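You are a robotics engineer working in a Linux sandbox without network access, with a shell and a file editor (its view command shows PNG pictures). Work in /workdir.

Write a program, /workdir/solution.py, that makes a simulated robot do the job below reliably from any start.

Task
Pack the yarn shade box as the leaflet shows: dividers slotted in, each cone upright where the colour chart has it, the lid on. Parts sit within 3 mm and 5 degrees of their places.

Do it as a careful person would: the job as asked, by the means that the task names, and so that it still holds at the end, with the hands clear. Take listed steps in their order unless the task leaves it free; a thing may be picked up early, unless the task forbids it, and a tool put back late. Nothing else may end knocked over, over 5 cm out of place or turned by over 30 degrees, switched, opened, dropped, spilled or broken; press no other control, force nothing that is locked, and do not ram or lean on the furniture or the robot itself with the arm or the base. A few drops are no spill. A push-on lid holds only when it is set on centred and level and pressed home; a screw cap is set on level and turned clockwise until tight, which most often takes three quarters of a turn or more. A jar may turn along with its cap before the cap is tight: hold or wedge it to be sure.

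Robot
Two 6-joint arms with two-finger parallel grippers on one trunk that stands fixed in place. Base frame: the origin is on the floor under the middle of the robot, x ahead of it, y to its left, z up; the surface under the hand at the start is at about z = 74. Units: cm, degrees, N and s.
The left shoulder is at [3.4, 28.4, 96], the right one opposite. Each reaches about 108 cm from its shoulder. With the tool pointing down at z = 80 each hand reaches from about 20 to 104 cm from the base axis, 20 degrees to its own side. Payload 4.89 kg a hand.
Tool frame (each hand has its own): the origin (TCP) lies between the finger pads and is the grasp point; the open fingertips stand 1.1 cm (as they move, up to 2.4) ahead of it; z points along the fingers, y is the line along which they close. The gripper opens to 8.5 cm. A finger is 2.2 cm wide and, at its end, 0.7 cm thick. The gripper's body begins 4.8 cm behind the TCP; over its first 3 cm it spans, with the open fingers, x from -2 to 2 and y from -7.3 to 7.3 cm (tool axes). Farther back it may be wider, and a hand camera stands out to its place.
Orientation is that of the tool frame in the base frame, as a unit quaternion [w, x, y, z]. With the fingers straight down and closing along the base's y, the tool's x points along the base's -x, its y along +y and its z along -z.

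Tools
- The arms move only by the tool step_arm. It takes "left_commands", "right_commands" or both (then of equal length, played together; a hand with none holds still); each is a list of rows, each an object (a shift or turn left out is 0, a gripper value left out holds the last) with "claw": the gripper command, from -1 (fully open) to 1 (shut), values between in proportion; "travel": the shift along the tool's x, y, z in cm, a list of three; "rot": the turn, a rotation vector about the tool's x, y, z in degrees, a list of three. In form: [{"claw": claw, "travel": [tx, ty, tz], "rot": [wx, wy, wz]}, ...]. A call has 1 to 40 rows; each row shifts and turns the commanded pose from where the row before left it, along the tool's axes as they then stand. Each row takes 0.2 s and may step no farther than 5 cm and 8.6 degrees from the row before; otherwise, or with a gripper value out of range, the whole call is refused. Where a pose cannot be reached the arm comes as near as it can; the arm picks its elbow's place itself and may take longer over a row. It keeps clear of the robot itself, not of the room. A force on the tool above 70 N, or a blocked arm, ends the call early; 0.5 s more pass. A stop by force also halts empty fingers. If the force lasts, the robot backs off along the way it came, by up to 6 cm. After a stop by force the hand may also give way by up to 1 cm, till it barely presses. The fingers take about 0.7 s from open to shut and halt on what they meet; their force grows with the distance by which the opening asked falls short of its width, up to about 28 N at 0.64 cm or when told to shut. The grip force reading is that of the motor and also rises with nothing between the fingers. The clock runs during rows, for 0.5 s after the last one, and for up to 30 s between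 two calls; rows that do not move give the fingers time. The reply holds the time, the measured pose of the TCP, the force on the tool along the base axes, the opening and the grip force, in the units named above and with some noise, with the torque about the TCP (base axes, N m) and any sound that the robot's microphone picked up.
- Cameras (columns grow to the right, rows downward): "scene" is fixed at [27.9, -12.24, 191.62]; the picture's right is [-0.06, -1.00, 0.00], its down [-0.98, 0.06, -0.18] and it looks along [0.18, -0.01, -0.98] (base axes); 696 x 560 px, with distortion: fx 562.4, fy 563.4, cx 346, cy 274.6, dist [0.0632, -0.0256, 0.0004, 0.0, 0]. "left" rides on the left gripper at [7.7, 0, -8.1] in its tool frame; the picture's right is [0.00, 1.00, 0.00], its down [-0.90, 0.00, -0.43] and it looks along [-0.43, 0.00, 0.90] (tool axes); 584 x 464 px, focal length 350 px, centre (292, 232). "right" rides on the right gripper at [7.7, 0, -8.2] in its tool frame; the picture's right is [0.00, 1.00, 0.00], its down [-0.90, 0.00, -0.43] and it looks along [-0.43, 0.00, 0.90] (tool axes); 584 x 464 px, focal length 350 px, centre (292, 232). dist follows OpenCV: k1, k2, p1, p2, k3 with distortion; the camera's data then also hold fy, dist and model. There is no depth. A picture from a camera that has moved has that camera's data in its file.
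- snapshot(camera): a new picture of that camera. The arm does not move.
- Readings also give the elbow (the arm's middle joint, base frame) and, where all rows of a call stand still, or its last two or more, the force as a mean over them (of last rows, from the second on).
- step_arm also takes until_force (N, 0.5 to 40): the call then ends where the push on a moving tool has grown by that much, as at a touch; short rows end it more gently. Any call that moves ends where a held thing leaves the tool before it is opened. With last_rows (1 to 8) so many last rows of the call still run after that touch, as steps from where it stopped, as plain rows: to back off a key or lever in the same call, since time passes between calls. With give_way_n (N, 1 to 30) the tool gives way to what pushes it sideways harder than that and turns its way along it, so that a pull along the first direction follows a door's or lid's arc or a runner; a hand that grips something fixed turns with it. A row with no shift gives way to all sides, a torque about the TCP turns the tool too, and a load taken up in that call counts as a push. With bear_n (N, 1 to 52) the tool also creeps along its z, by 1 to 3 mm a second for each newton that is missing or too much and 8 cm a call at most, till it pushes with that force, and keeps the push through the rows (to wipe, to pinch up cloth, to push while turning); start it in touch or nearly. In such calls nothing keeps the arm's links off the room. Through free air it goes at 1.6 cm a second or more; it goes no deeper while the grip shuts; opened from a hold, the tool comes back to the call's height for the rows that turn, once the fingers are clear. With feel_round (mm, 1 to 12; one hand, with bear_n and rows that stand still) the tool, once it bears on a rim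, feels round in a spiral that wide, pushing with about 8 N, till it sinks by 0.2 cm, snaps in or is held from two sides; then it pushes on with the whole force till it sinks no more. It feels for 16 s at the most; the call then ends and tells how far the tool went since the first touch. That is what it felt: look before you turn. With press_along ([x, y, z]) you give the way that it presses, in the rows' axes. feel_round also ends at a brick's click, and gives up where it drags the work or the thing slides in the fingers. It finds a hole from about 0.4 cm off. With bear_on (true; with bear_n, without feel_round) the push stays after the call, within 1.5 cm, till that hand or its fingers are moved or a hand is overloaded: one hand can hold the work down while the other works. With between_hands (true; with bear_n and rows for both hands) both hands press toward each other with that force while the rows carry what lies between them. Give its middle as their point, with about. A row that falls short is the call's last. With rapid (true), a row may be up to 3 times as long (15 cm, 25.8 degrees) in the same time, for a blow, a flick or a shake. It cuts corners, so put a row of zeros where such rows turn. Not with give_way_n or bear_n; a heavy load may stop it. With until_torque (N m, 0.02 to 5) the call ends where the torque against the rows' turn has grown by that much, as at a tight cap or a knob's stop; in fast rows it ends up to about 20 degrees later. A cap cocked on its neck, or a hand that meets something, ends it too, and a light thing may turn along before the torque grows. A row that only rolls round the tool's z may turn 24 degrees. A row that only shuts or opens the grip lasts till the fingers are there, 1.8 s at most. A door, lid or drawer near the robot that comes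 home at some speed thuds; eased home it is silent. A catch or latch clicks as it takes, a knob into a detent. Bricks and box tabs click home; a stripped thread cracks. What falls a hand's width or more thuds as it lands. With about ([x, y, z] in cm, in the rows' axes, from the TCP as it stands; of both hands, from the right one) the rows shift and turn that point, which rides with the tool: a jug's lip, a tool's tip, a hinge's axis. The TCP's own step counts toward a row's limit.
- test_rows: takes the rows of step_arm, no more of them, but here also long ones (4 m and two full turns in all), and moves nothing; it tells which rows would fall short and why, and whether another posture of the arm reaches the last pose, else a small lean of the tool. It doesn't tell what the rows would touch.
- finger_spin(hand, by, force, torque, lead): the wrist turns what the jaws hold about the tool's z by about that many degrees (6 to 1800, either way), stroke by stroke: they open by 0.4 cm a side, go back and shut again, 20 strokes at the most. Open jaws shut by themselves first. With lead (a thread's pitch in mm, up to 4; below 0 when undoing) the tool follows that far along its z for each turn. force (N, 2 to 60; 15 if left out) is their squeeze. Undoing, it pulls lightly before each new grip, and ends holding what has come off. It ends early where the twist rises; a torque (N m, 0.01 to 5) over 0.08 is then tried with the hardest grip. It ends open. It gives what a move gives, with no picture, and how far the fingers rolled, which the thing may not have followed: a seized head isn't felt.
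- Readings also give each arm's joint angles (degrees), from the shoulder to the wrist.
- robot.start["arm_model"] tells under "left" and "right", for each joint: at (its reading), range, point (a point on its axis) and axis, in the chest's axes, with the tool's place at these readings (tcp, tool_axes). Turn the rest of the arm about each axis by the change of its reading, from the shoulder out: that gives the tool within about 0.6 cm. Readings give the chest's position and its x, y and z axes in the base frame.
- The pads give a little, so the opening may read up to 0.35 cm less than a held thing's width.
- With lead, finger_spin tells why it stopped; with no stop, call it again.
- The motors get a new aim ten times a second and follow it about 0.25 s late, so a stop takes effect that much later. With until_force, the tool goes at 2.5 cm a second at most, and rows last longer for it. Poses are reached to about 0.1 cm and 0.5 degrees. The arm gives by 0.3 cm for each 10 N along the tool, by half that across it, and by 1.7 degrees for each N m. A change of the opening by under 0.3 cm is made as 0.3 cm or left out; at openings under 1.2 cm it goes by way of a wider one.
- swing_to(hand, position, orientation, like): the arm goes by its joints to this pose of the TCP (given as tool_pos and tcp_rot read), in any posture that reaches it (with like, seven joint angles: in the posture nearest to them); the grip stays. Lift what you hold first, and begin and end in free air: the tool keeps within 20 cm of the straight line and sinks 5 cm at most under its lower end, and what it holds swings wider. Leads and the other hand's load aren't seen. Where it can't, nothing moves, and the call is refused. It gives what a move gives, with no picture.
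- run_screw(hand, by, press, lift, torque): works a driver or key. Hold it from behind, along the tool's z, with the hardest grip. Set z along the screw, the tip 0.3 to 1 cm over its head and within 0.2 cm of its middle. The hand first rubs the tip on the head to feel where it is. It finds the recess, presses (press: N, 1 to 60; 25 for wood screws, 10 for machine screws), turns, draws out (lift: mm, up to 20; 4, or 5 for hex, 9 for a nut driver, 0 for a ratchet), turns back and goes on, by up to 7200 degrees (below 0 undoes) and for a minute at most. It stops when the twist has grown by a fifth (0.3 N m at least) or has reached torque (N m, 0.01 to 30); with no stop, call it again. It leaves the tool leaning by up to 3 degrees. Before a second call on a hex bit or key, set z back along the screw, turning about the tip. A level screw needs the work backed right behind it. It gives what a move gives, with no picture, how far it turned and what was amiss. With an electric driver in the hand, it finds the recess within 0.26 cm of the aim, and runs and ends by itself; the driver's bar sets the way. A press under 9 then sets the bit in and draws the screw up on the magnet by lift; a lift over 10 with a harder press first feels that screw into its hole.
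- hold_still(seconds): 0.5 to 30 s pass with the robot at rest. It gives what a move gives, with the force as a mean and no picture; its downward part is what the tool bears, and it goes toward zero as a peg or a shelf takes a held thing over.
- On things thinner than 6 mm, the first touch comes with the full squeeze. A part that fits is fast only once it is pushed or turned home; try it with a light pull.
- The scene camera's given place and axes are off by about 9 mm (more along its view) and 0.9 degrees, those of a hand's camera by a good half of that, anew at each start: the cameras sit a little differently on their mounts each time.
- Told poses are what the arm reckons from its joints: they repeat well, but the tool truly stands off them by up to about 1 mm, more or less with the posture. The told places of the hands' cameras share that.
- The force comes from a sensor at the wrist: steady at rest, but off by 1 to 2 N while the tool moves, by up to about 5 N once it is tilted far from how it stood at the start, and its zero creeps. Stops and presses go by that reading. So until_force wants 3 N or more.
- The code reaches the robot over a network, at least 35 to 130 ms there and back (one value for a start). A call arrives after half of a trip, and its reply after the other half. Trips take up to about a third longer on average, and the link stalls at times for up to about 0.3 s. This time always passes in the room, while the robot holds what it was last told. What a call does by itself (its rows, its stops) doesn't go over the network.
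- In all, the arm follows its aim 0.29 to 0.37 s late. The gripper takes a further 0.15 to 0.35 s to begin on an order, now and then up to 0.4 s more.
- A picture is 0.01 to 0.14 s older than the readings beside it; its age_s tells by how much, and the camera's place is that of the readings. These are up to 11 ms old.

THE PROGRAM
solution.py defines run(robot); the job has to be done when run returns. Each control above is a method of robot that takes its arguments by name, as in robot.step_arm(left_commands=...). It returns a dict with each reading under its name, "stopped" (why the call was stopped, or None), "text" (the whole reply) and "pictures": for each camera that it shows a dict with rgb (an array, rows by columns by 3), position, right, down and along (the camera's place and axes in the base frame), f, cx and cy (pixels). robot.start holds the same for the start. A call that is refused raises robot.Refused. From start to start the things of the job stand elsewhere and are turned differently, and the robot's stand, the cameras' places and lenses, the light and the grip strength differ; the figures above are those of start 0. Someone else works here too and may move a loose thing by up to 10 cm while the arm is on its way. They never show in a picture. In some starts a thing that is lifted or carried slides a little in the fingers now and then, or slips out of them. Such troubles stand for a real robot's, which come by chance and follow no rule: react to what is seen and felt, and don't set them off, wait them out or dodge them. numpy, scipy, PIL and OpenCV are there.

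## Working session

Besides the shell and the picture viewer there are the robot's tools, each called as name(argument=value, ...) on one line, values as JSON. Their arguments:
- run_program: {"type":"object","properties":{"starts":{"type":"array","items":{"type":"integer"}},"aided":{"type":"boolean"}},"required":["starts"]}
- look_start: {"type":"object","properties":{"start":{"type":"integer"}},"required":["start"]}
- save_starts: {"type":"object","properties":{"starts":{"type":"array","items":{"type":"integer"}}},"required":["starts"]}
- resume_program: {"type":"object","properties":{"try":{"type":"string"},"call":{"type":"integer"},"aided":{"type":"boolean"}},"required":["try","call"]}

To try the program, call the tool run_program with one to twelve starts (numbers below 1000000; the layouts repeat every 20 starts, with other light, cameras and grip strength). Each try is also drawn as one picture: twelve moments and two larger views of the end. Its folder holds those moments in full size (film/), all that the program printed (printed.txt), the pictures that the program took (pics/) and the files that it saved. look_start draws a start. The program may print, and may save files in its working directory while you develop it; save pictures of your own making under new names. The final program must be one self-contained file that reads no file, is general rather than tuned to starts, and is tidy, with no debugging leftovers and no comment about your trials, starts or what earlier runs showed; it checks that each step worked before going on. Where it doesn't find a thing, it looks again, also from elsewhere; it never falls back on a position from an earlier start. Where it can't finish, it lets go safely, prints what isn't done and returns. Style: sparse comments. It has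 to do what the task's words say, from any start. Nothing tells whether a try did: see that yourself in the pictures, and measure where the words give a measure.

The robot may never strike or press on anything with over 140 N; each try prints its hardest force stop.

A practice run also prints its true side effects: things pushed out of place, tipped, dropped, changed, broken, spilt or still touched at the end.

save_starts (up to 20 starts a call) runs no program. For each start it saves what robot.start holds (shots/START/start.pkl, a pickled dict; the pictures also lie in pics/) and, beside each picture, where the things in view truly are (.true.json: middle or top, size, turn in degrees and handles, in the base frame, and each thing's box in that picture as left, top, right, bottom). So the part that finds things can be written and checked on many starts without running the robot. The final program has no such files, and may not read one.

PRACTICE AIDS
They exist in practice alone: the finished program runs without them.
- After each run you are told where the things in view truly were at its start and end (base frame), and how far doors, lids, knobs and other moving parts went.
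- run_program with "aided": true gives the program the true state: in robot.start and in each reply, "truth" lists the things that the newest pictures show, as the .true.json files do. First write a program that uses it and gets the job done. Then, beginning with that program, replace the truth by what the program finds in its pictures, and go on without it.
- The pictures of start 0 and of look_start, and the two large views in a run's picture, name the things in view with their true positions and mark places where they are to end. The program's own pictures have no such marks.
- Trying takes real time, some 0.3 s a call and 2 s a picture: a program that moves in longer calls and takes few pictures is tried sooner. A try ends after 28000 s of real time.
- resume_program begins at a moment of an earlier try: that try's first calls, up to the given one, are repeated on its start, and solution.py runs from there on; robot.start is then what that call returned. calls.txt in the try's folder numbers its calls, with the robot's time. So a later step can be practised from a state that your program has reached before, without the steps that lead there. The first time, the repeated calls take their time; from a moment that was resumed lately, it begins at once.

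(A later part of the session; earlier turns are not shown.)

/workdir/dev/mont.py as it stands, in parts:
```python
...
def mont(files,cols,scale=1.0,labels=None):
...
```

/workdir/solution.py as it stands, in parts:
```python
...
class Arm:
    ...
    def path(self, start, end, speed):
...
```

```bash
cd /workdir; ls; ls runs | tail -15; ls runs/031_start52; ls runs/031_start52/pics | tail -20; cat runs/031_start52/printed.txt; cat dev/mont.py
```

```text
build.sh
dev
old
pics
runs
shots
solution.py
src
src_draft
start0
030_start11
030_start16
030_start18
030_start4
030_start6
031_start52
031_start53
031_start54
031_start55
031_start56
031_start57
031_start58
031_start59
031_start60
031_start61
calls.txt
film
film.png
pics
printed.txt
solution.py
431_right.json
431_right.png
433_right.json
433_right.png
435_right.json
435_right.png
437_right.json
437_right.png
442_right.json
442_right.png
452_right.json
452_right.png
454_right.json
454_right.png
456_right.json
456_right.png
458_right.json
458_right.png
460_right.json
460_right.png
Trying again: the white cone slipped out
Trying again: the lid slipped out
The box is packed.
import sys,cv2,numpy as np
def mont(files,cols,scale=1.0,labels=None):
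    ims=[cv2.imread(f) if isinstance(f,str) else f for f in files]
    h=max(i.shape[0] for i in ims);w=max(i.shape[1] for i in ims)
    rows=(len(ims)+cols-1)//cols
    o=np.zeros((rows*h,cols*w,3),np.uint8)
    for k,i in enumerate(ims):
        i=i.copy()
        if labels: cv2.putText(i,str(labels[k]),(5,22),0,0.7,(0,255,255),2)
        o[k//cols*h:k//cols*h+i.shape[0],k%cols*w:k%cols*w+i.shape[1]]=i
    return cv2.resize(o,None,fx=scale,fy=scale,interpolation=cv2.INTER_AREA if scale<1 else cv2.INTER_CUBIC)
if __name__=='__main__':
    out,cols,scale=sys.argv[1],int(sys.argv[2]),float(sys.argv[3])
    cv2.imwrite(out,mont(sys.argv[4:],cols,scale,[f.split('/')[-1][:-4] for f in sys.argv[4:]]))
```

run_program(starts=[62,63,64,65,66,67,68,69,70,71])

```text
start 62: the program ran to its end; ended at 727 s after 401 calls; force stops 0; side effects: none; picture: runs/032_start62/film.png
truly, at the start (base frame, cm): shade box middle [55.3, -10.5, 76.2], turned 171.0 degrees; long divider middle [49.1, -37.7, 76.4], turned -86.0 degrees; long divider middle [52.1, -37.5, 76.4], turned -86.0 degrees; short divider middle [40.2, -38.4, 76.4], turned -86.0 degrees; short divider middle [43.1, -38.2, 76.4], turned -86.0 degrees; short divider middle [46.1, -38.0, 76.4], turned -86.0 degrees; sample cone middle [70.6, 46.8, 77.0], turned -24.0 degrees; sample cone middle [69.1, 24.6, 77.0], turned 175.0 degrees; sample cone middle [51.4, 23.1, 77.0], turned -167.0 degrees; sample cone middle [71.3, 35.7, 77.0], turned 5.0 degrees; sample cone middle [77.8, 14.4, 77.0], turned 94.0 degrees; sample cone middle [53.3, 9.0, 77.0], turned 150.0 degrees; sample cone middle [45.0, 38.7, 77.0], turned 41.0 degrees; sample cone middle [45.1, 9.9, 77.0], turned -98.0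 degrees; sample cone middle [59.5, 38.4, 77.0], turned 112.0 degrees; sample cone middle [41.6, 25.7, 77.0], turned 175.0 degrees
truly, at the end (base frame, cm): shade box middle [55.0, -10.5, 76.2], turned 171.0 degrees; long divider middle [54.6, -13.3, 76.6], turned -9.0 degrees; long divider middle [55.5, -7.7, 76.6], turned -9.0 degrees; short divider middle [60.6, -11.4, 76.6], turned 81.0 degrees; short divider middle [55.0, -10.5, 76.6], turned 81.0 degrees; short divider middle [49.4, -9.6, 76.6], turned 81.0 degrees; sample cone middle [62.6, -17.4, 77.8], turned -78.0 degrees; sample cone middle [57.0, -16.6, 77.8], turned 121.0 degrees; sample cone middle [51.4, -15.7, 77.8], turned -176.0 degrees; sample cone middle [45.7, -14.8, 77.8], turned -18.0 degrees; sample cone middle [63.6, -11.8, 77.8], turned 83.0 degrees; sample cone middle [57.9, -10.9, 77.8], turned 111.0 degrees; sample cone middle [52.3, -10.1, 77.8], turned -13.0 degrees; sample cone middle [46.7, -9.2, 77.8], turned -108.0 degrees; sample cone middle [64.4, -6.2, 77.8], turned 104.0 degrees; sample cone middle [58.7, -5.3, 77.8], turned 91.0 degrees
The box is packed.

start 63: the program ran to its end; ended at 795 s after 413 calls; force stops 0; side effects: none; picture: runs/032_start63/film.png
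truly, at the start (base frame, cm): shade box middle [60.1, -8.0, 76.2], turned -90.0 degrees; long divider middle [51.6, -37.2, 76.4], turned -91.0 degrees; long divider middle [54.6, -37.3, 76.4], turned -91.0 degrees; short divider middle [42.6, -37.0, 76.4], turned -91.0 degrees; short divider middle [45.6, -37.1, 76.4], turned -91.0 degrees; short divider middle [48.6, -37.2, 76.4], turned -91.0 degrees; sample cone middle [58.0, 40.9, 77.0], turned -96.0 degrees; sample cone middle [54.6, 13.4, 77.0], turned 151.0 degrees; sample cone middle [65.3, 18.1, 77.0], turned -53.0 degrees; sample cone middle [53.4, 31.5, 77.0], turned -104.0 degrees; sample cone middle [80.7, 42.0, 77.0], turned -122.0 degrees; sample cone middle [75.9, 4.3, 77.0], turned 156.0 degrees; sample cone middle [63.3, 25.1, 77.0], turned -95.0 degrees; sample cone middle [42.8, 6.2, 77.0], turned -175.0 degrees; sample cone middle [47.9, 23.0, 77.0], turned 151.0 degrees; sample cone middle [77.7, 13.4, 77.0], turned -9.0 degrees
truly, at the end (base frame, cm): shade box middle [59.8, -8.2, 76.2], turned -90.0 degrees; long divider middle [62.7, -8.2, 76.6], turned 90.0 degrees; long divider middle [57.0, -8.2, 76.6], turned 90.0 degrees; short divider middle [59.8, -8.2, 76.6], turned 0.0 degrees; short divider middle [59.9, -13.9, 76.6], turned 0.0 degrees; sample cone middle [65.5, -11.1, 77.8], turned -67.0 degrees; sample cone middle [65.6, -16.7, 77.8], turned -148.0 degrees; sample cone middle [59.9, -5.4, 77.8], turned 141.0 degrees; sample cone middle [59.9, -11.1, 77.8], turned -125.0 degrees; sample cone middle [59.9, -16.8, 77.8], turned -115.0 degrees; sample cone middle [54.1, -5.4, 77.8], turned -24.0 degrees; sample cone middle [54.1, -11.1, 77.8], turned -65.0 degrees; sample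 cone middle [54.0, -16.8, 77.8], turned 16.0 degrees; box lid middle [59.8, -8.2, 79.3], turned -90.0 degrees; strip rack middle [48.6, -37.2, 74.8], turned -92.0 degrees
Trying again: the green cone is not where it was
The box is packed.

start 64: the program ran to its end; ended at 765 s after 414 calls; force stops 0; side effects: none; picture: runs/032_start64/film.png
truly, at the start (base frame, cm): shade box middle [65.6, -0.6, 76.2], turned -42.0 degrees; long divider middle [60.2, -34.2, 76.4], turned -76.0 degrees; long divider middle [63.1, -33.4, 76.4], turned -76.0 degrees; short divider middle [51.5, -36.4, 76.4], turned -76.0 degrees; short divider middle [54.4, -35.7, 76.4], turned -76.0 degrees; short divider middle [57.3, -34.9, 76.4], turned -76.0 degrees; sample cone middle [77.9, 25.5, 77.0], turned -125.0 degrees; sample cone middle [60.4, 34.0, 77.0], turned -167.0 degrees; sample cone middle [86.9, 20.3, 77.0], turned -100.0 degrees; sample cone middle [60.0, 22.7, 77.0], turned -22.0 degrees; sample cone middle [88.6, 40.9, 77.0], turned -155.0 degrees; sample cone middle [85.8, 1.8, 77.0], turned -35.0 degrees; sample cone middle [55.4, 41.3, 77.0], turned 89.0 degrees; sample cone middle [79.3, 43.3, 77.0], turned 8.0 degrees; sample cone middle [72.3, 39.1, 77.0], turned 163.0 degrees; sample cone middle [69.1, 52.4, 77.0], turned -174.0 degrees
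truly, at the end (base frame, cm): shade box middle [65.6, -0.3, 76.2], turned -42.0 degrees; long divider middle [67.5, 1.8, 76.6], turned -42.0 degrees; long divider middle [63.7, -2.4, 76.6], turned -42.0 degrees; short divider middle [65.6, -0.3, 76.6], turned 48.0 degrees; short divider middle [69.8, -4.1, 76.6], turned 48.0 degrees; sample cone middle [71.6, 2.0, 77.8], turned -98.0 degrees; sample cone middle [75.9, -1.9, 77.8], turned -3.0 degrees; sample cone middle [63.6, 1.7, 77.8], turned -47.0 degrees; sample cone middle [67.8, -2.2, 77.8], turned 77.0 degrees; sample cone middle [72.0, -6.1, 77.8], turned -35.0 degrees; sample cone middle [59.7, -2.6, 77.8], turned 143.0 degrees; sample cone middle [63.9, -6.4, 77.8], turned -72.0 degrees; sample cone middle [68.2, -10.3, 77.8], turned 169.0 degrees; box lid middle [65.7, -0.3, 79.3], turned -42.0 degrees; strip rack middle [57.3, -34.9, 74.8], turned -76.0 degrees
Trying again: the green cone is not where it was
The box is packed.

start 65: the program ran to its end; ended at 790 s after 412 calls; force stops 0; side effects: none; picture: runs/032_start65/film.png
truly, at the start (base frame, cm): shade box middle [69.0, -5.0, 76.2], turned -90.0 degrees; long divider middle [61.3, -33.3, 76.4], turned -87.0 degrees; long divider middle [64.3, -33.1, 76.4], turned -87.0 degrees; short divider middle [52.4, -33.7, 76.4], turned -87.0 degrees; short divider middle [55.4, -33.6, 76.4], turned -87.0 degrees; short divider middle [58.4, -33.4, 76.4], turned -87.0 degrees; sample cone middle [84.7, 16.7, 77.0], turned -123.0 degrees; sample cone middle [59.5, 33.9, 77.0], turned -100.0 degrees; sample cone middle [63.0, 45.8, 77.0], turned -67.0 degrees; sample cone middle [85.2, -10.3, 77.0], turned 179.0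 degrees; sample cone middle [79.9, 34.5, 77.0], turned 26.0 degrees; sample cone middle [55.2, 1.1, 77.0], turned -163.0 degrees; sample cone middle [82.9, 0.0, 77.0], turned 100.0 degrees; sample cone middle [50.3, 25.8, 77.0], turned 130.0 degrees; sample cone middle [56.1, 11.7, 77.0], turned -168.0 degrees; sample cone middle [62.1, 19.2, 77.0], turned -158.0 degrees
truly, at the end (base frame, cm): shade box middle [69.2, -5.1, 76.2], turned -90.0 degrees; long divider middle [72.1, -5.1, 76.6], turned 90.0 degrees; long divider middle [66.4, -5.1, 76.6], turned 90.0 degrees; short divider middle [69.3, -5.1, 76.6], turned 0.0 degrees; short divider middle [69.2, -10.9, 76.6], turned 0.0 degrees; sample cone middle [74.9, -8.0, 77.8], turned -112.0 degrees; sample cone middle [74.9, -13.7, 77.8], turned 164.0 degrees; sample cone middle [69.2, -2.2, 77.8], turned -163.0 degrees; sample cone middle [69.2, -8.0, 77.8], turned 85.0 degrees; sample cone middle [69.2, -13.6, 77.8], turned 161.0 degrees; sample cone middle [63.5, -2.2, 77.8], turned -173.0 degrees; sample cone middle [63.4, -7.9, 77.8], turned 158.0 degrees; sample cone middle [63.5, -13.6, 77.8], turned 121.0 degrees; box lid middle [69.2, -5.2, 79.3], turned -90.0 degrees; strip rack middle [58.4, -33.4, 74.8], turned -87.0 degrees
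Trying again: the red cone is not where it was
The box is packed.

start 66: the program ran to its end; ended at 770 s after 415 calls; force stops 0; side effects: none; picture: runs/032_start66/film.png
truly, at the start (base frame, cm): shade box middle [49.2, 5.0, 76.2], turned 169.0 degrees; long divider middle [45.7, -33.5, 76.4], turned -93.0 degrees; long divider middle [48.7, -33.6, 76.4], turned -93.0 degrees; short divider middle [36.7, -33.1, 76.4], turned -93.0 degrees; short divider middle [39.7, -33.2, 76.4], turned -93.0 degrees; short divider middle [42.7, -33.4, 76.4], turned -93.0 degrees; sample cone middle [61.1, 38.9, 77.0], turned 174.0 degrees; sample cone middle [57.5, 30.1, 77.0], turned -153.0 degrees; sample cone middle [69.6, -1.9, 77.0], turned -50.0 degrees; sample cone middle [71.7, 45.7, 77.0], turned -85.0 degrees; sample cone middle [63.5, 52.9, 77.0], turned 13.0 degrees; sample cone middle [37.2, 22.8, 77.0], turned -97.0 degrees; sample cone middle [44.7, 22.7, 77.0], turned -39.0 degrees; sample cone middle [46.9, 54.2, 77.0], turned 88.0 degrees; sample cone middle [37.3, 42.3, 77.0], turned -72.0 degrees; sample cone middle [44.1, 40.5, 77.0], turned 95.0 degrees
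truly, at the end (base frame, cm): shade box middle [48.9, 5.3, 76.2], turned 169.0 degrees; long divider middle [48.4, 2.5, 76.6], turned -11.0 degrees; long divider middle [49.5, 8.1, 76.6], turned -11.0 degrees; short divider middle [54.5, 4.1, 76.6], turned 79.0 degrees; short divider middle [48.9, 5.2, 76.6], turned 79.0 degrees; short divider middle [43.3, 6.4, 76.6], turned 79.0 degrees; sample cone middle [56.1, -2.0, 77.8], turned 117.0 degrees; sample cone middle [50.6, -0.9, 77.8], turned 151.0 degrees; sample cone middle [45.0, 0.2, 77.8], turned -31.0 degrees; sample cone middle [39.4, 1.3, 77.8], turned -127.0 degrees; sample cone middle [57.3, 3.6, 77.8], turned -43.0 degrees; sample cone middle [51.8, 4.7, 77.8], turned -138.0 degrees; sample cone middle [46.1, 5.8, 77.8], turned -50.0 degrees; sample cone middle [40.5, 6.9, 77.8], turned 31.0 degrees; sample cone middle [58.4, 9.2, 77.8], turned -99.0 degrees; sample cone middle [52.8, 10.3, 77.8], turned 113.0 degrees
The box is packed.

start 67: the program ran to its end; ended at 787 s after 408 calls; force stops 0; side effects: none; picture: runs/032_start67/film.png
truly, at the start (base frame, cm): shade box middle [60.8, 5.2, 76.2], turned -96.0 degrees; long divider middle [50.6, -25.1, 76.4], turned -74.0 degrees; long divider middle [53.5, -24.3, 76.4], turned -74.0 degrees; short divider middle [42.0, -27.5, 76.4], turned -74.0 degrees; short divider middle [44.9, -26.7, 76.4], turned -74.0 degrees; short divider middle [47.8, -25.9, 76.4], turned -74.0 degrees; sample cone middle [69.7, 40.9, 77.0], turned 133.0 degrees; sample cone middle [43.3, 7.7, 77.0], turned 52.0 degrees; sample cone middle [65.5, 23.3, 77.0], turned 52.0 degrees; sample cone middle [42.6, 35.3, 77.0], turned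 -101.0 degrees; sample cone middle [60.5, 47.8, 77.0], turned -111.0 degrees; sample cone middle [50.1, 34.5, 77.0], turned -74.0 degrees; sample cone middle [71.7, 32.2, 77.0], turned 58.0 degrees; sample cone middle [43.1, 46.8, 77.0], turned 78.0 degrees; sample cone middle [61.5, 40.5, 77.0], turned 21.0 degrees; sample cone middle [53.6, 27.5, 77.0], turned 148.0 degrees
truly, at the end (base frame, cm): shade box middle [60.8, 5.1, 76.2], turned -95.0 degrees; long divider middle [63.6, 4.9, 76.6], turned 85.0 degrees; long divider middle [57.9, 5.4, 76.6], turned 84.0 degrees; short divider middle [60.7, 5.1, 76.6], turned -5.0 degrees; short divider middle [60.2, -0.5, 76.6], turned -5.0 degrees; sample cone middle [66.2, 1.7, 77.8], turned 31.0 degrees; sample cone middle [65.6, -4.0, 77.8], turned -151.0 degrees; sample cone middle [61.0, 7.9, 77.8], turned -95.0 degrees; sample cone middle [60.5, 2.3, 77.8], turned 38.0 degrees; sample cone middle [60.0, -3.4, 77.8], turned 71.0 degrees; sample cone middle [55.4, 8.4, 77.8], turned 128.0 degrees; sample cone middle [54.8, 2.8, 77.8], turned -50.0 degrees; sample cone middle [54.3, -2.9, 77.8], turned -51.0 degrees; box lid middle [60.8, 5.1, 79.3], turned -96.0 degrees; strip rack middle [47.7, -25.9, 74.8], turned -74.0 degrees
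Trying again: the pink cone is not where it was
The box is packed.

start 68: the program ran to its end; ended at 814 s after 429 calls; force stops 0; side effects: none; picture: runs/032_start68/film.png
truly, at the start (base frame, cm): shade box middle [59.8, -7.3, 76.2], turned -97.0 degrees; long divider middle [54.9, -40.2, 76.4], turned -103.0 degrees; long divider middle [57.8, -40.9, 76.4], turned -103.0 degrees; short divider middle [46.1, -38.2, 76.4], turned -103.0 degrees; short divider middle [49.1, -38.9, 76.4], turned -103.0 degrees; short divider middle [52.0, -39.5, 76.4], turned -103.0 degrees; sample cone middle [45.8, 11.4, 77.0], turned 52.0 degrees; sample cone middle [50.9, 45.2, 77.0], turned 123.0 degrees; sample cone middle [78.3, -3.5, 77.0], turned 128.0 degrees; sample cone middle [72.7, 14.0, 77.0], turned -91.0 degrees; sample cone middle [79.9, 23.2, 77.0], turned -101.0 degrees; sample cone middle [72.9, 28.6, 77.0], turned -80.0 degrees; sample cone middle [71.2, 46.4, 77.0], turned -116.0 degrees; sample cone middle [66.7, 10.4, 77.0], turned -91.0 degrees; sample cone middle [57.2, 32.5, 77.0], turned 148.0 degrees; sample cone middle [54.2, 17.6, 77.0], turned -143.0 degrees
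truly, at the end (base frame, cm): shade box middle [59.6, -7.5, 76.2], turned -97.0 degrees; long divider middle [62.4, -7.8, 76.6], turned -97.0 degrees; long divider middle [56.7, -7.1, 76.6], turned 83.0 degrees; short divider middle [59.5, -7.5, 76.6], turned -7.0 degrees; short divider middle [58.9, -13.1, 76.6], turned -7.0 degrees; sample cone middle [64.9, -11.0, 77.8], turned 121.0 degrees; sample cone middle [64.2, -16.6, 77.8], turned -113.0 degrees; sample cone middle [59.9, -4.6, 77.8], turned -120.0 degrees; sample cone middle [59.2, -10.3, 77.8], turned -167.0 degrees; sample cone middle [58.6, -15.9, 77.8], turned -53.0 degrees; sample cone middle [54.2, -4.0, 77.8], turned -165.0 degrees; sample cone middle [53.6, -9.6, 77.8], turned 169.0 degrees; sample cone middle [52.8, -15.2, 77.8], turned 105.0 degrees; box lid middle [59.6, -7.5, 79.3], turned 83.0 degrees; strip rack middle [51.4, -39.4, 74.8], turned -103.0 degrees
Trying again: the short divider is not where it was
Trying again: the blue cone slipped out
Trying again: the blue cone is not where it was
Trying again: the black cone slipped out
The box is packed.

start 69: the program ran to its end; ended at 733 s after 400 calls; force stops 0; side effects: none; picture: runs/032_start69/film.png
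truly, at the start (base frame, cm): shade box middle [69.8, 2.0, 76.2], turned -97.0 degrees; long divider middle [60.8, -30.4, 76.4], turned -99.0 degrees; long divider middle [63.8, -30.9, 76.4], turned -99.0 degrees; short divider middle [51.9, -29.0, 76.4], turned -99.0 degrees; short divider middle [54.9, -29.5, 76.4], turned -99.0 degrees; short divider middle [57.8, -30.0, 76.4], turned -99.0 degrees; sample cone middle [68.6, 42.3, 77.0], turned 6.0 degrees; sample cone middle [80.2, 29.6, 77.0], turned -4.0 degrees; sample cone middle [62.7, 26.1, 77.0], turned 124.0 degrees; sample cone middle [50.6, 7.9, 77.0], turned 161.0 degrees; sample cone middle [53.5, 46.6, 77.0], turned -94.0 degrees; sample cone middle [53.6, -12.8, 77.0], turned 145.0 degrees; sample cone middle [51.8, 39.0, 77.0], turned 136.0 degrees; sample cone middle [62.8, 35.5, 77.0], turned 159.0 degrees; sample cone middle [52.5, 17.8, 77.0], turned 134.0 degrees; sample cone middle [70.6, 21.1, 77.0], turned -137.0 degrees
truly, at the end (base frame, cm): shade box middle [69.8, 1.9, 76.2], turned -97.0 degrees; long divider middle [72.7, 1.6, 76.6], turned -97.0 degrees; long divider middle [67.0, 2.3, 76.6], turned -97.0 degrees; short divider middle [70.5, 7.6, 76.6], turned 173.0 degrees; short divider middle [69.8, 1.9, 76.6], turned 173.0 degrees; short divider middle [69.2, -3.8, 76.6], turned 173.0 degrees; sample cone middle [76.5, 9.8, 77.8], turned 14.0 degrees; sample cone middle [75.8, 4.0, 77.8], turned -26.0 degrees; sample cone middle [75.2, -1.6, 77.8], turned 102.0 degrees; sample cone middle [74.4, -7.3, 77.8], turned 139.0 degrees; sample cone middle [70.8, 10.4, 77.8], turned -145.0 degrees; sample cone middle [70.2, 4.8, 77.8], turned 168.0 degrees; sample cone middle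 [69.5, -0.9, 77.8], turned 99.0 degrees; sample cone middle [68.9, -6.6, 77.8], turned -178.0 degrees; sample cone middle [65.1, 11.1, 77.8], turned 98.0 degrees; sample cone middle [64.5, 5.4, 77.8], turned -159.0 degrees
The box is packed.

start 70: the program ran to its end; ended at 750 s after 405 calls; force stops 0; side effects: none; picture: runs/032_start70/film.png
truly, at the start (base frame, cm): shade box middle [65.7, -5.2, 76.2], turned 8.0 degrees; long divider middle [57.8, -31.0, 76.4], turned -92.0 degrees; long divider middle [60.8, -31.1, 76.4], turned -92.0 degrees; short divider middle [48.8, -30.6, 76.4], turned -92.0 degrees; short divider middle [51.8, -30.7, 76.4], turned -92.0 degrees; short divider middle [54.8, -30.9, 76.4], turned -92.0 degrees; sample cone middle [69.2, 20.6, 77.0], turned 147.0 degrees; sample cone middle [60.3, 26.6, 77.0], turned 123.0 degrees; sample cone middle [58.0, 10.6, 77.0], turned -13.0 degrees; sample cone middle [52.5, 36.0, 77.0], turned 49.0 degrees; sample cone middle [63.9, 52.1, 77.0], turned -78.0 degrees; sample cone middle [73.2, 33.8, 77.0], turned -85.0 degrees; sample cone middle [48.8, 26.6, 77.0], turned 114.0 degrees; sample cone middle [72.7, 40.9, 77.0], turned 123.0 degrees; sample cone middle [49.9, 45.5, 77.0], turned 33.0 degrees; sample cone middle [82.6, 16.8, 77.0], turned 30.0 degrees
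truly, at the end (base frame, cm): shade box middle [65.5, -5.1, 76.2], turned 8.0 degrees; long divider middle [65.2, -2.3, 76.6], turned -172.0 degrees; long divider middle [65.9, -8.0, 76.6], turned -172.0 degrees; short divider middle [59.8, -5.9, 76.6], turned -82.0 degrees; short divider middle [65.5, -5.2, 76.6], turned -82.0 degrees; short divider middle [71.2, -4.4, 76.6], turned -83.0 degrees; sample cone middle [67.6, 0.8, 77.8], turned -65.0 degrees; sample cone middle [73.1, 1.7, 77.8], turned 57.0 degrees; sample cone middle [62.7, -5.5, 77.8], turned -107.0 degrees; sample cone middle [68.4, -4.7, 77.8], turned 76.0 degrees; sample cone middle [74.0, -4.0, 77.8], turned -5.0 degrees; sample cone middle [57.9, -11.9, 77.8], turned 10.0 degrees; sample cone middle [63.5, -11.2, 77.8], turned 53.0 degrees; sample cone middle [69.1, -10.4, 77.8], turned 137.0 degrees; sample cone middle [74.7, -9.6, 77.8], turned -118.0 degrees; box lid middle [65.5, -5.1, 79.3], turned -172.0 degrees
The box is packed.

start 71: the program ran to its end; ended at 814 s after 437 calls; force stops 0; side effects: none; picture: runs/032_start71/film.png
truly, at the start (base frame, cm): shade box middle [64.9, -10.9, 76.2], turned 109.0 degrees; long divider middle [61.7, -42.5, 76.4], turned -79.0 degrees; long divider middle [64.6, -42.0, 76.4], turned -79.0 degrees; short divider middle [52.8, -44.2, 76.4], turned -79.0 degrees; short divider middle [55.8, -43.6, 76.4], turned -79.0 degrees; short divider middle [58.7, -43.1, 76.4], turned -79.0 degrees; sample cone middle [86.6, 8.5, 77.0], turned -72.0 degrees; sample cone middle [59.0, 31.6, 77.0], turned 145.0 degrees; sample cone middle [81.4, 18.4, 77.0], turned -122.0 degrees; sample cone middle [52.5, 8.8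, 77.0], turned 42.0 degrees; sample cone middle [75.4, 33.1, 77.0], turned -76.0 degrees; sample cone middle [62.2, 24.0, 77.0], turned 166.0 degrees; sample cone middle [68.8, 25.9, 77.0], turned 95.0 degrees; sample cone middle [51.6, 22.6, 77.0], turned -165.0 degrees; sample cone middle [71.3, 43.4, 77.0], turned -130.0 degrees; sample cone middle [67.6, 15.8, 77.0], turned 4.0 degrees
truly, at the end (base frame, cm): shade box middle [64.9, -10.8, 76.2], turned 109.0 degrees; long divider middle [62.3, -11.7, 76.6], turned -71.0 degrees; long divider middle [67.7, -9.9, 76.6], turned -71.0 degrees; short divider middle [66.8, -16.2, 76.6], turned 19.0 degrees; short divider middle [65.0, -10.8, 76.6], turned 19.0 degrees; short divider middle [63.2, -5.3, 76.6], turned 19.0 degrees; sample cone middle [62.2, -20.7, 77.8], turned -143.0 degrees; sample cone middle [60.4, -15.3, 77.8], turned 149.0 degrees; sample cone middle [58.6, -9.9, 77.8], turned -149.0 degrees; sample cone middle [56.8, -4.6, 77.8], turned 30.0 degrees; sample cone middle [65.8, -13.5, 77.8], turned 140.0 degrees; sample cone middle [64.0, -8.1, 77.8], turned 74.0 degrees; sample cone middle [62.3, -2.8, 77.8], turned -177.0 degrees; sample cone middle [73.1, -17.1, 77.8], turned 143.0 degrees; sample cone middle [71.3, -11.7, 77.8], turned -7.0 degrees; sample cone middle [69.4, -6.3, 77.8], turned 118.0 degrees
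Trying again: the purple cone slipped out
The box is packed.
```

```bash
cd /workdir; ls runs | tail -11; ls runs/032_start62/film; cmp solution.py runs/032_start62/solution.py && echo same; ls runs/032_start62/pics | tail -30; tail -40 runs/032_start62/calls.txt | cut -c1-160
```

```text
031_start61
032_start62
032_start63
032_start64
032_start65
032_start66
032_start67
032_start68
032_start69
032_start70
032_start71
00_0s.png
01_27s.png
02_67s.png
03_97s.png
04_122s.png
05_177s.png
06_227s.png
07_318s.png
08_395s.png
09_492s.png
10_677s.png
11_727s.png
same
400_left.json
400_left.png
402_left.json
402_left.png
407_left.json
407_left.png
414_left.json
414_left.png
417_right.json
417_right.png
419_right.json
419_right.png
421_right.json
421_right.png
423_right.json
423_right.png
426_right.json
426_right.png
431_right.json
431_right.png
440_right.json
440_right.png
442_right.json
442_right.png
445_right.json
445_right.png
447_right.json
447_right.png
449_right.json
449_right.png
362 646.5 s step_arm
363 647.7 s step_arm
364 648.9 s step_arm
365 650.4 s step_arm
366 652.6 s step_arm
367 652.7 s snapshot
368 657.8 s step_arm
369 662.5 s step_arm
370 662.6 s snapshot
371 665.9 s step_arm
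372 666.1 s snapshot
373 669.3 s step_arm
374 669.4 s snapshot
375 673.0 s step_arm
376 673.1 s snapshot
377 677.4 s step_arm
378 677.5 s snapshot
379 679.1 s step_arm
380 681.4 s step_arm
381 686.5 s step_arm
382 691.9 s step_arm
383 692.0 s snapshot
384 694.2 s step_arm
385 695.5 s step_arm
386 696.7 s step_arm
387 698.0 s step_arm
388 700.6 s step_arm
389 702.3 s step_arm
390 704.5 s step_arm
391 708.0 s step_arm
392 708.0 s snapshot
393 711.8 s step_arm
394 711.9 s snapshot
395 715.6 s step_arm
396 715.6 s snapshot
397 718.1 s step_arm
398 718.1 s snapshot
399 721.8 s step_arm
400 721.9 s snapshot
401 726.8 s step_arm
```

View /workdir/runs/032_start68/film.png

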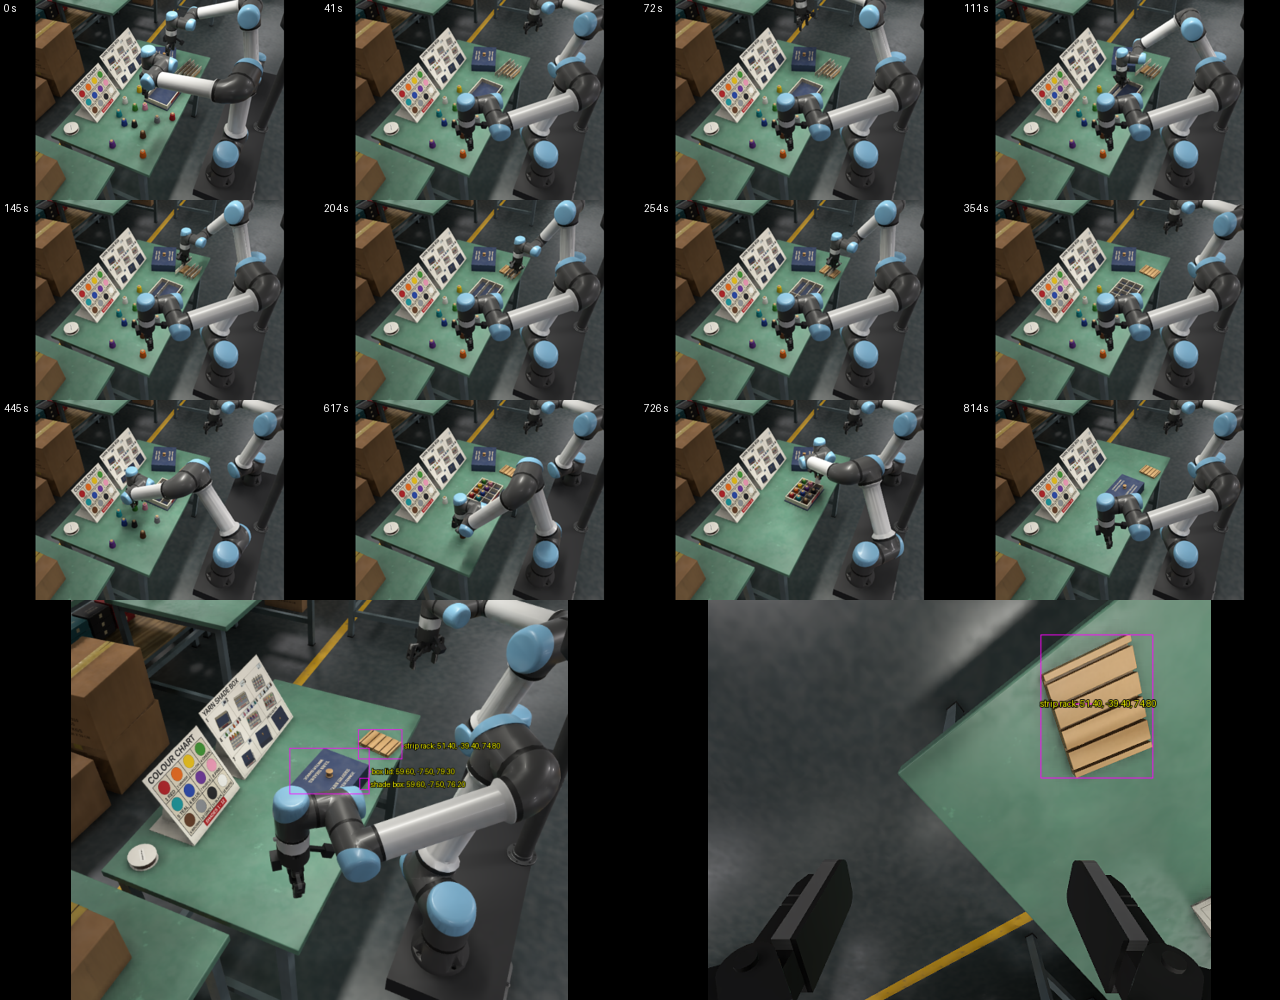

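```bash
cd /workdir; cat > dev/endviews.py <<'E'
import sys,glob,cv2
sys.path.insert(0,'dev')
from mont import mont
run=sys.argv[1]; starts=[int(s) for s in sys.argv[2:]]
a=[];l=[];e=[]
for s in starts:
    p=sorted(glob.glob(f'runs/{run}_start{s}/pics/*.png'),key=lambda f:int(f.split('/')[-1].split('_')[0]))
    print(s,[f.split('/')[-1][:-4] for f in p[-13:]])
    a.append(p[-9]); l.append(p[-3]); e.append(sorted(glob.glob(f'runs/{run}_start{s}/film/*.png'))[-1])
lab=[str(s) for s in starts]
cv2.imwrite(f'/tmp/a_{run}.png',mont(a,4,0.75,lab))
cv2.imwrite(f'/tmp/l_{run}.png',mont(l,4,0.65,lab))
cv2.imwrite(f'/tmp/e_{run}.png',mont(e,4,0.8,lab))
E
python3 dev/endviews.py 032 62 63 64 65 66 67 68 69 70 71; python3 dev/endviews.py 031 52 53 54 55 56 57 58 59 60 61 >/dev/null; grep -n "CHART\|ORDER\|COLOURS" solution.py | head -20; sed -n 1,60p solution.py
```

```text
62 ['407_left', '414_left', '417_right', '419_right', '421_right', '423_right', '426_right', '431_right', '440_right', '442_right', '445_right', '447_right', '449_right']
63 ['420_left', '427_left', '430_right', '432_right', '434_right', '436_right', '439_right', '444_right', '453_right', '455_right', '457_right', '459_right', '462_right']
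64 ['420_left', '427_left', '431_right', '433_right', '435_right', '437_right', '439_right', '444_right', '454_right', '456_right', '458_right', '460_right', '462_right']
65 ['419_left', '426_left', '429_right', '431_right', '433_right', '435_right', '438_right', '443_right', '452_right', '454_right', '456_right', '459_right', '461_right']
66 ['421_left', '428_left', '432_right', '434_right', '436_right', '438_right', '440_right', '445_right', '455_right', '457_right', '459_right', '461_right', '463_right']
67 ['414_left', '421_left', '424_right', '426_right', '429_right', '431_right', '433_right', '438_right', '447_right', '450_right', '452_right', '454_right', '456_right']
68 ['437_left', '444_left', '447_right', '449_right', '451_right', '453_right', '455_right', '461_right', '470_right', '472_right', '474_right', '477_right', '479_right']
69 ['405_left', '413_left', '416_right', '418_right', '420_right', '422_right', '424_right', '430_right', '439_right', '441_right', '443_right', '445_right', '448_right']
70 ['411_left', '418_left', '421_right', '423_right', '426_right', '428_right', '430_right', '435_right', '445_right', '447_right', '449_right', '451_right', '453_right']
71 ['444_left', '451_left', '454_right', '456_right', '458_right', '460_right', '463_right', '468_right', '478_right', '480_right', '482_right', '485_right', '487_right']
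514:    return cv2.blur(image, (int(length) | 1, 1), borderType=cv2.BORDER_CONSTANT)
"""Pack the yarn shade box: long dividers, short dividers, the cones row by row, the lid."""
from collections import namedtuple
from copy import copy
from itertools import product

import cv2
import numpy as np
from scipy.ndimage import gaussian_filter1d, minimum_filter1d
from scipy.optimize import least_squares, linear_sum_assignment
from scipy.spatial import Delaunay, cKDTree
from scipy.spatial.transform import Rotation

# Sizes in cm. Heights are above the table. The box's label is on its -y wall.
TABLE = 74.0
FLOOR, RIM = 0.8, 4.4
OUTER, INNER, BASE, LID = (11.95, 9.1), (11.25, 8.4), (12.55, 9.7), (12.4, 9.55)
PITCH = 5.7
LONG, SHORT, CARD_HEIGHT, CARD = 23.2, 16.6, 3.6, 0.3
RACK_TOP = 4.2
CONE_HEIGHT, SHOULDER, HEM = 6.0, 5.22, 0.55
CORE_R, SHOULDER_R, HEM_R, FOOT_R = 0.9, 1.41, 2.03, 1.7
LID_HEIGHT, KNOB_TOP, KNOB_R = 6.55, 8.95, 1.3
OPEN = 8.5

# The chart's shades in order, as the logarithm of the yarn's RGB over that of the cone's core.
NAMES = "red orange yellow green teal blue purple pink brown grey black white".split()
SHADES = np.array([[-0.19, -1.09, -0.80], [0.06, -0.44, -0.94], [0.05, 0.03, -0.93], [-0.96, -0.22, -0.69],
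                   [-1.30, -0.20, 0.10], [-1.19, -0.76, 0.14], [-0.62, -0.92, 0.04], [0.08, -0.18, 0.25],
                   [-0.67, -0.85, -0.84], [-0.40, -0.25, 0.04], [-1.24, -1.10, -0.83], [0.10, 0.23, 0.47]])
# The yarns' flanks, the card and the cores, as RGB over that of the box's rim.
PAINTS = np.array([[0.56, 0.12, 0.13], [0.76, 0.37, 0.10], [0.76, 0.66, 0.09], [0.20, 0.50, 0.19],
                   [0.10, 0.54, 0.62], [0.14, 0.26, 0.64], [0.34, 0.18, 0.55], [0.80, 0.52, 0.69],
                   [0.35, 0.23, 0.16], [0.45, 0.49, 0.56], [0.13, 0.14, 0.155], [0.86, 0.91, 0.97],
                   [1.00, 1.00, 1.00], [0.89, 0.79, 0.64]])
CREAM, TAN, NAVY, BENCH = range(12, 16)

X, Y, Z = np.eye(3)
FLIP = np.diag([-1.0, 1.0, -1.0])
CAMERA_PLACE = np.array([7.7, 0.0, -8.2])
CAMERA_AXES = np.array([[0, -0.9028, -0.43], [1, 0, 0], [0, -0.43, 0.9028]])


class Failure(Exception):
    """An attempt that went wrong; another one may do."""


class Unfinished(Exception):
    """A step that is given up."""


def require(condition, otherwise):
    if not condition:
        raise Failure(otherwise)


def wrap(angle, period=360.0):
    return (angle + period / 2) % period - period / 2


def unit(v):
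```

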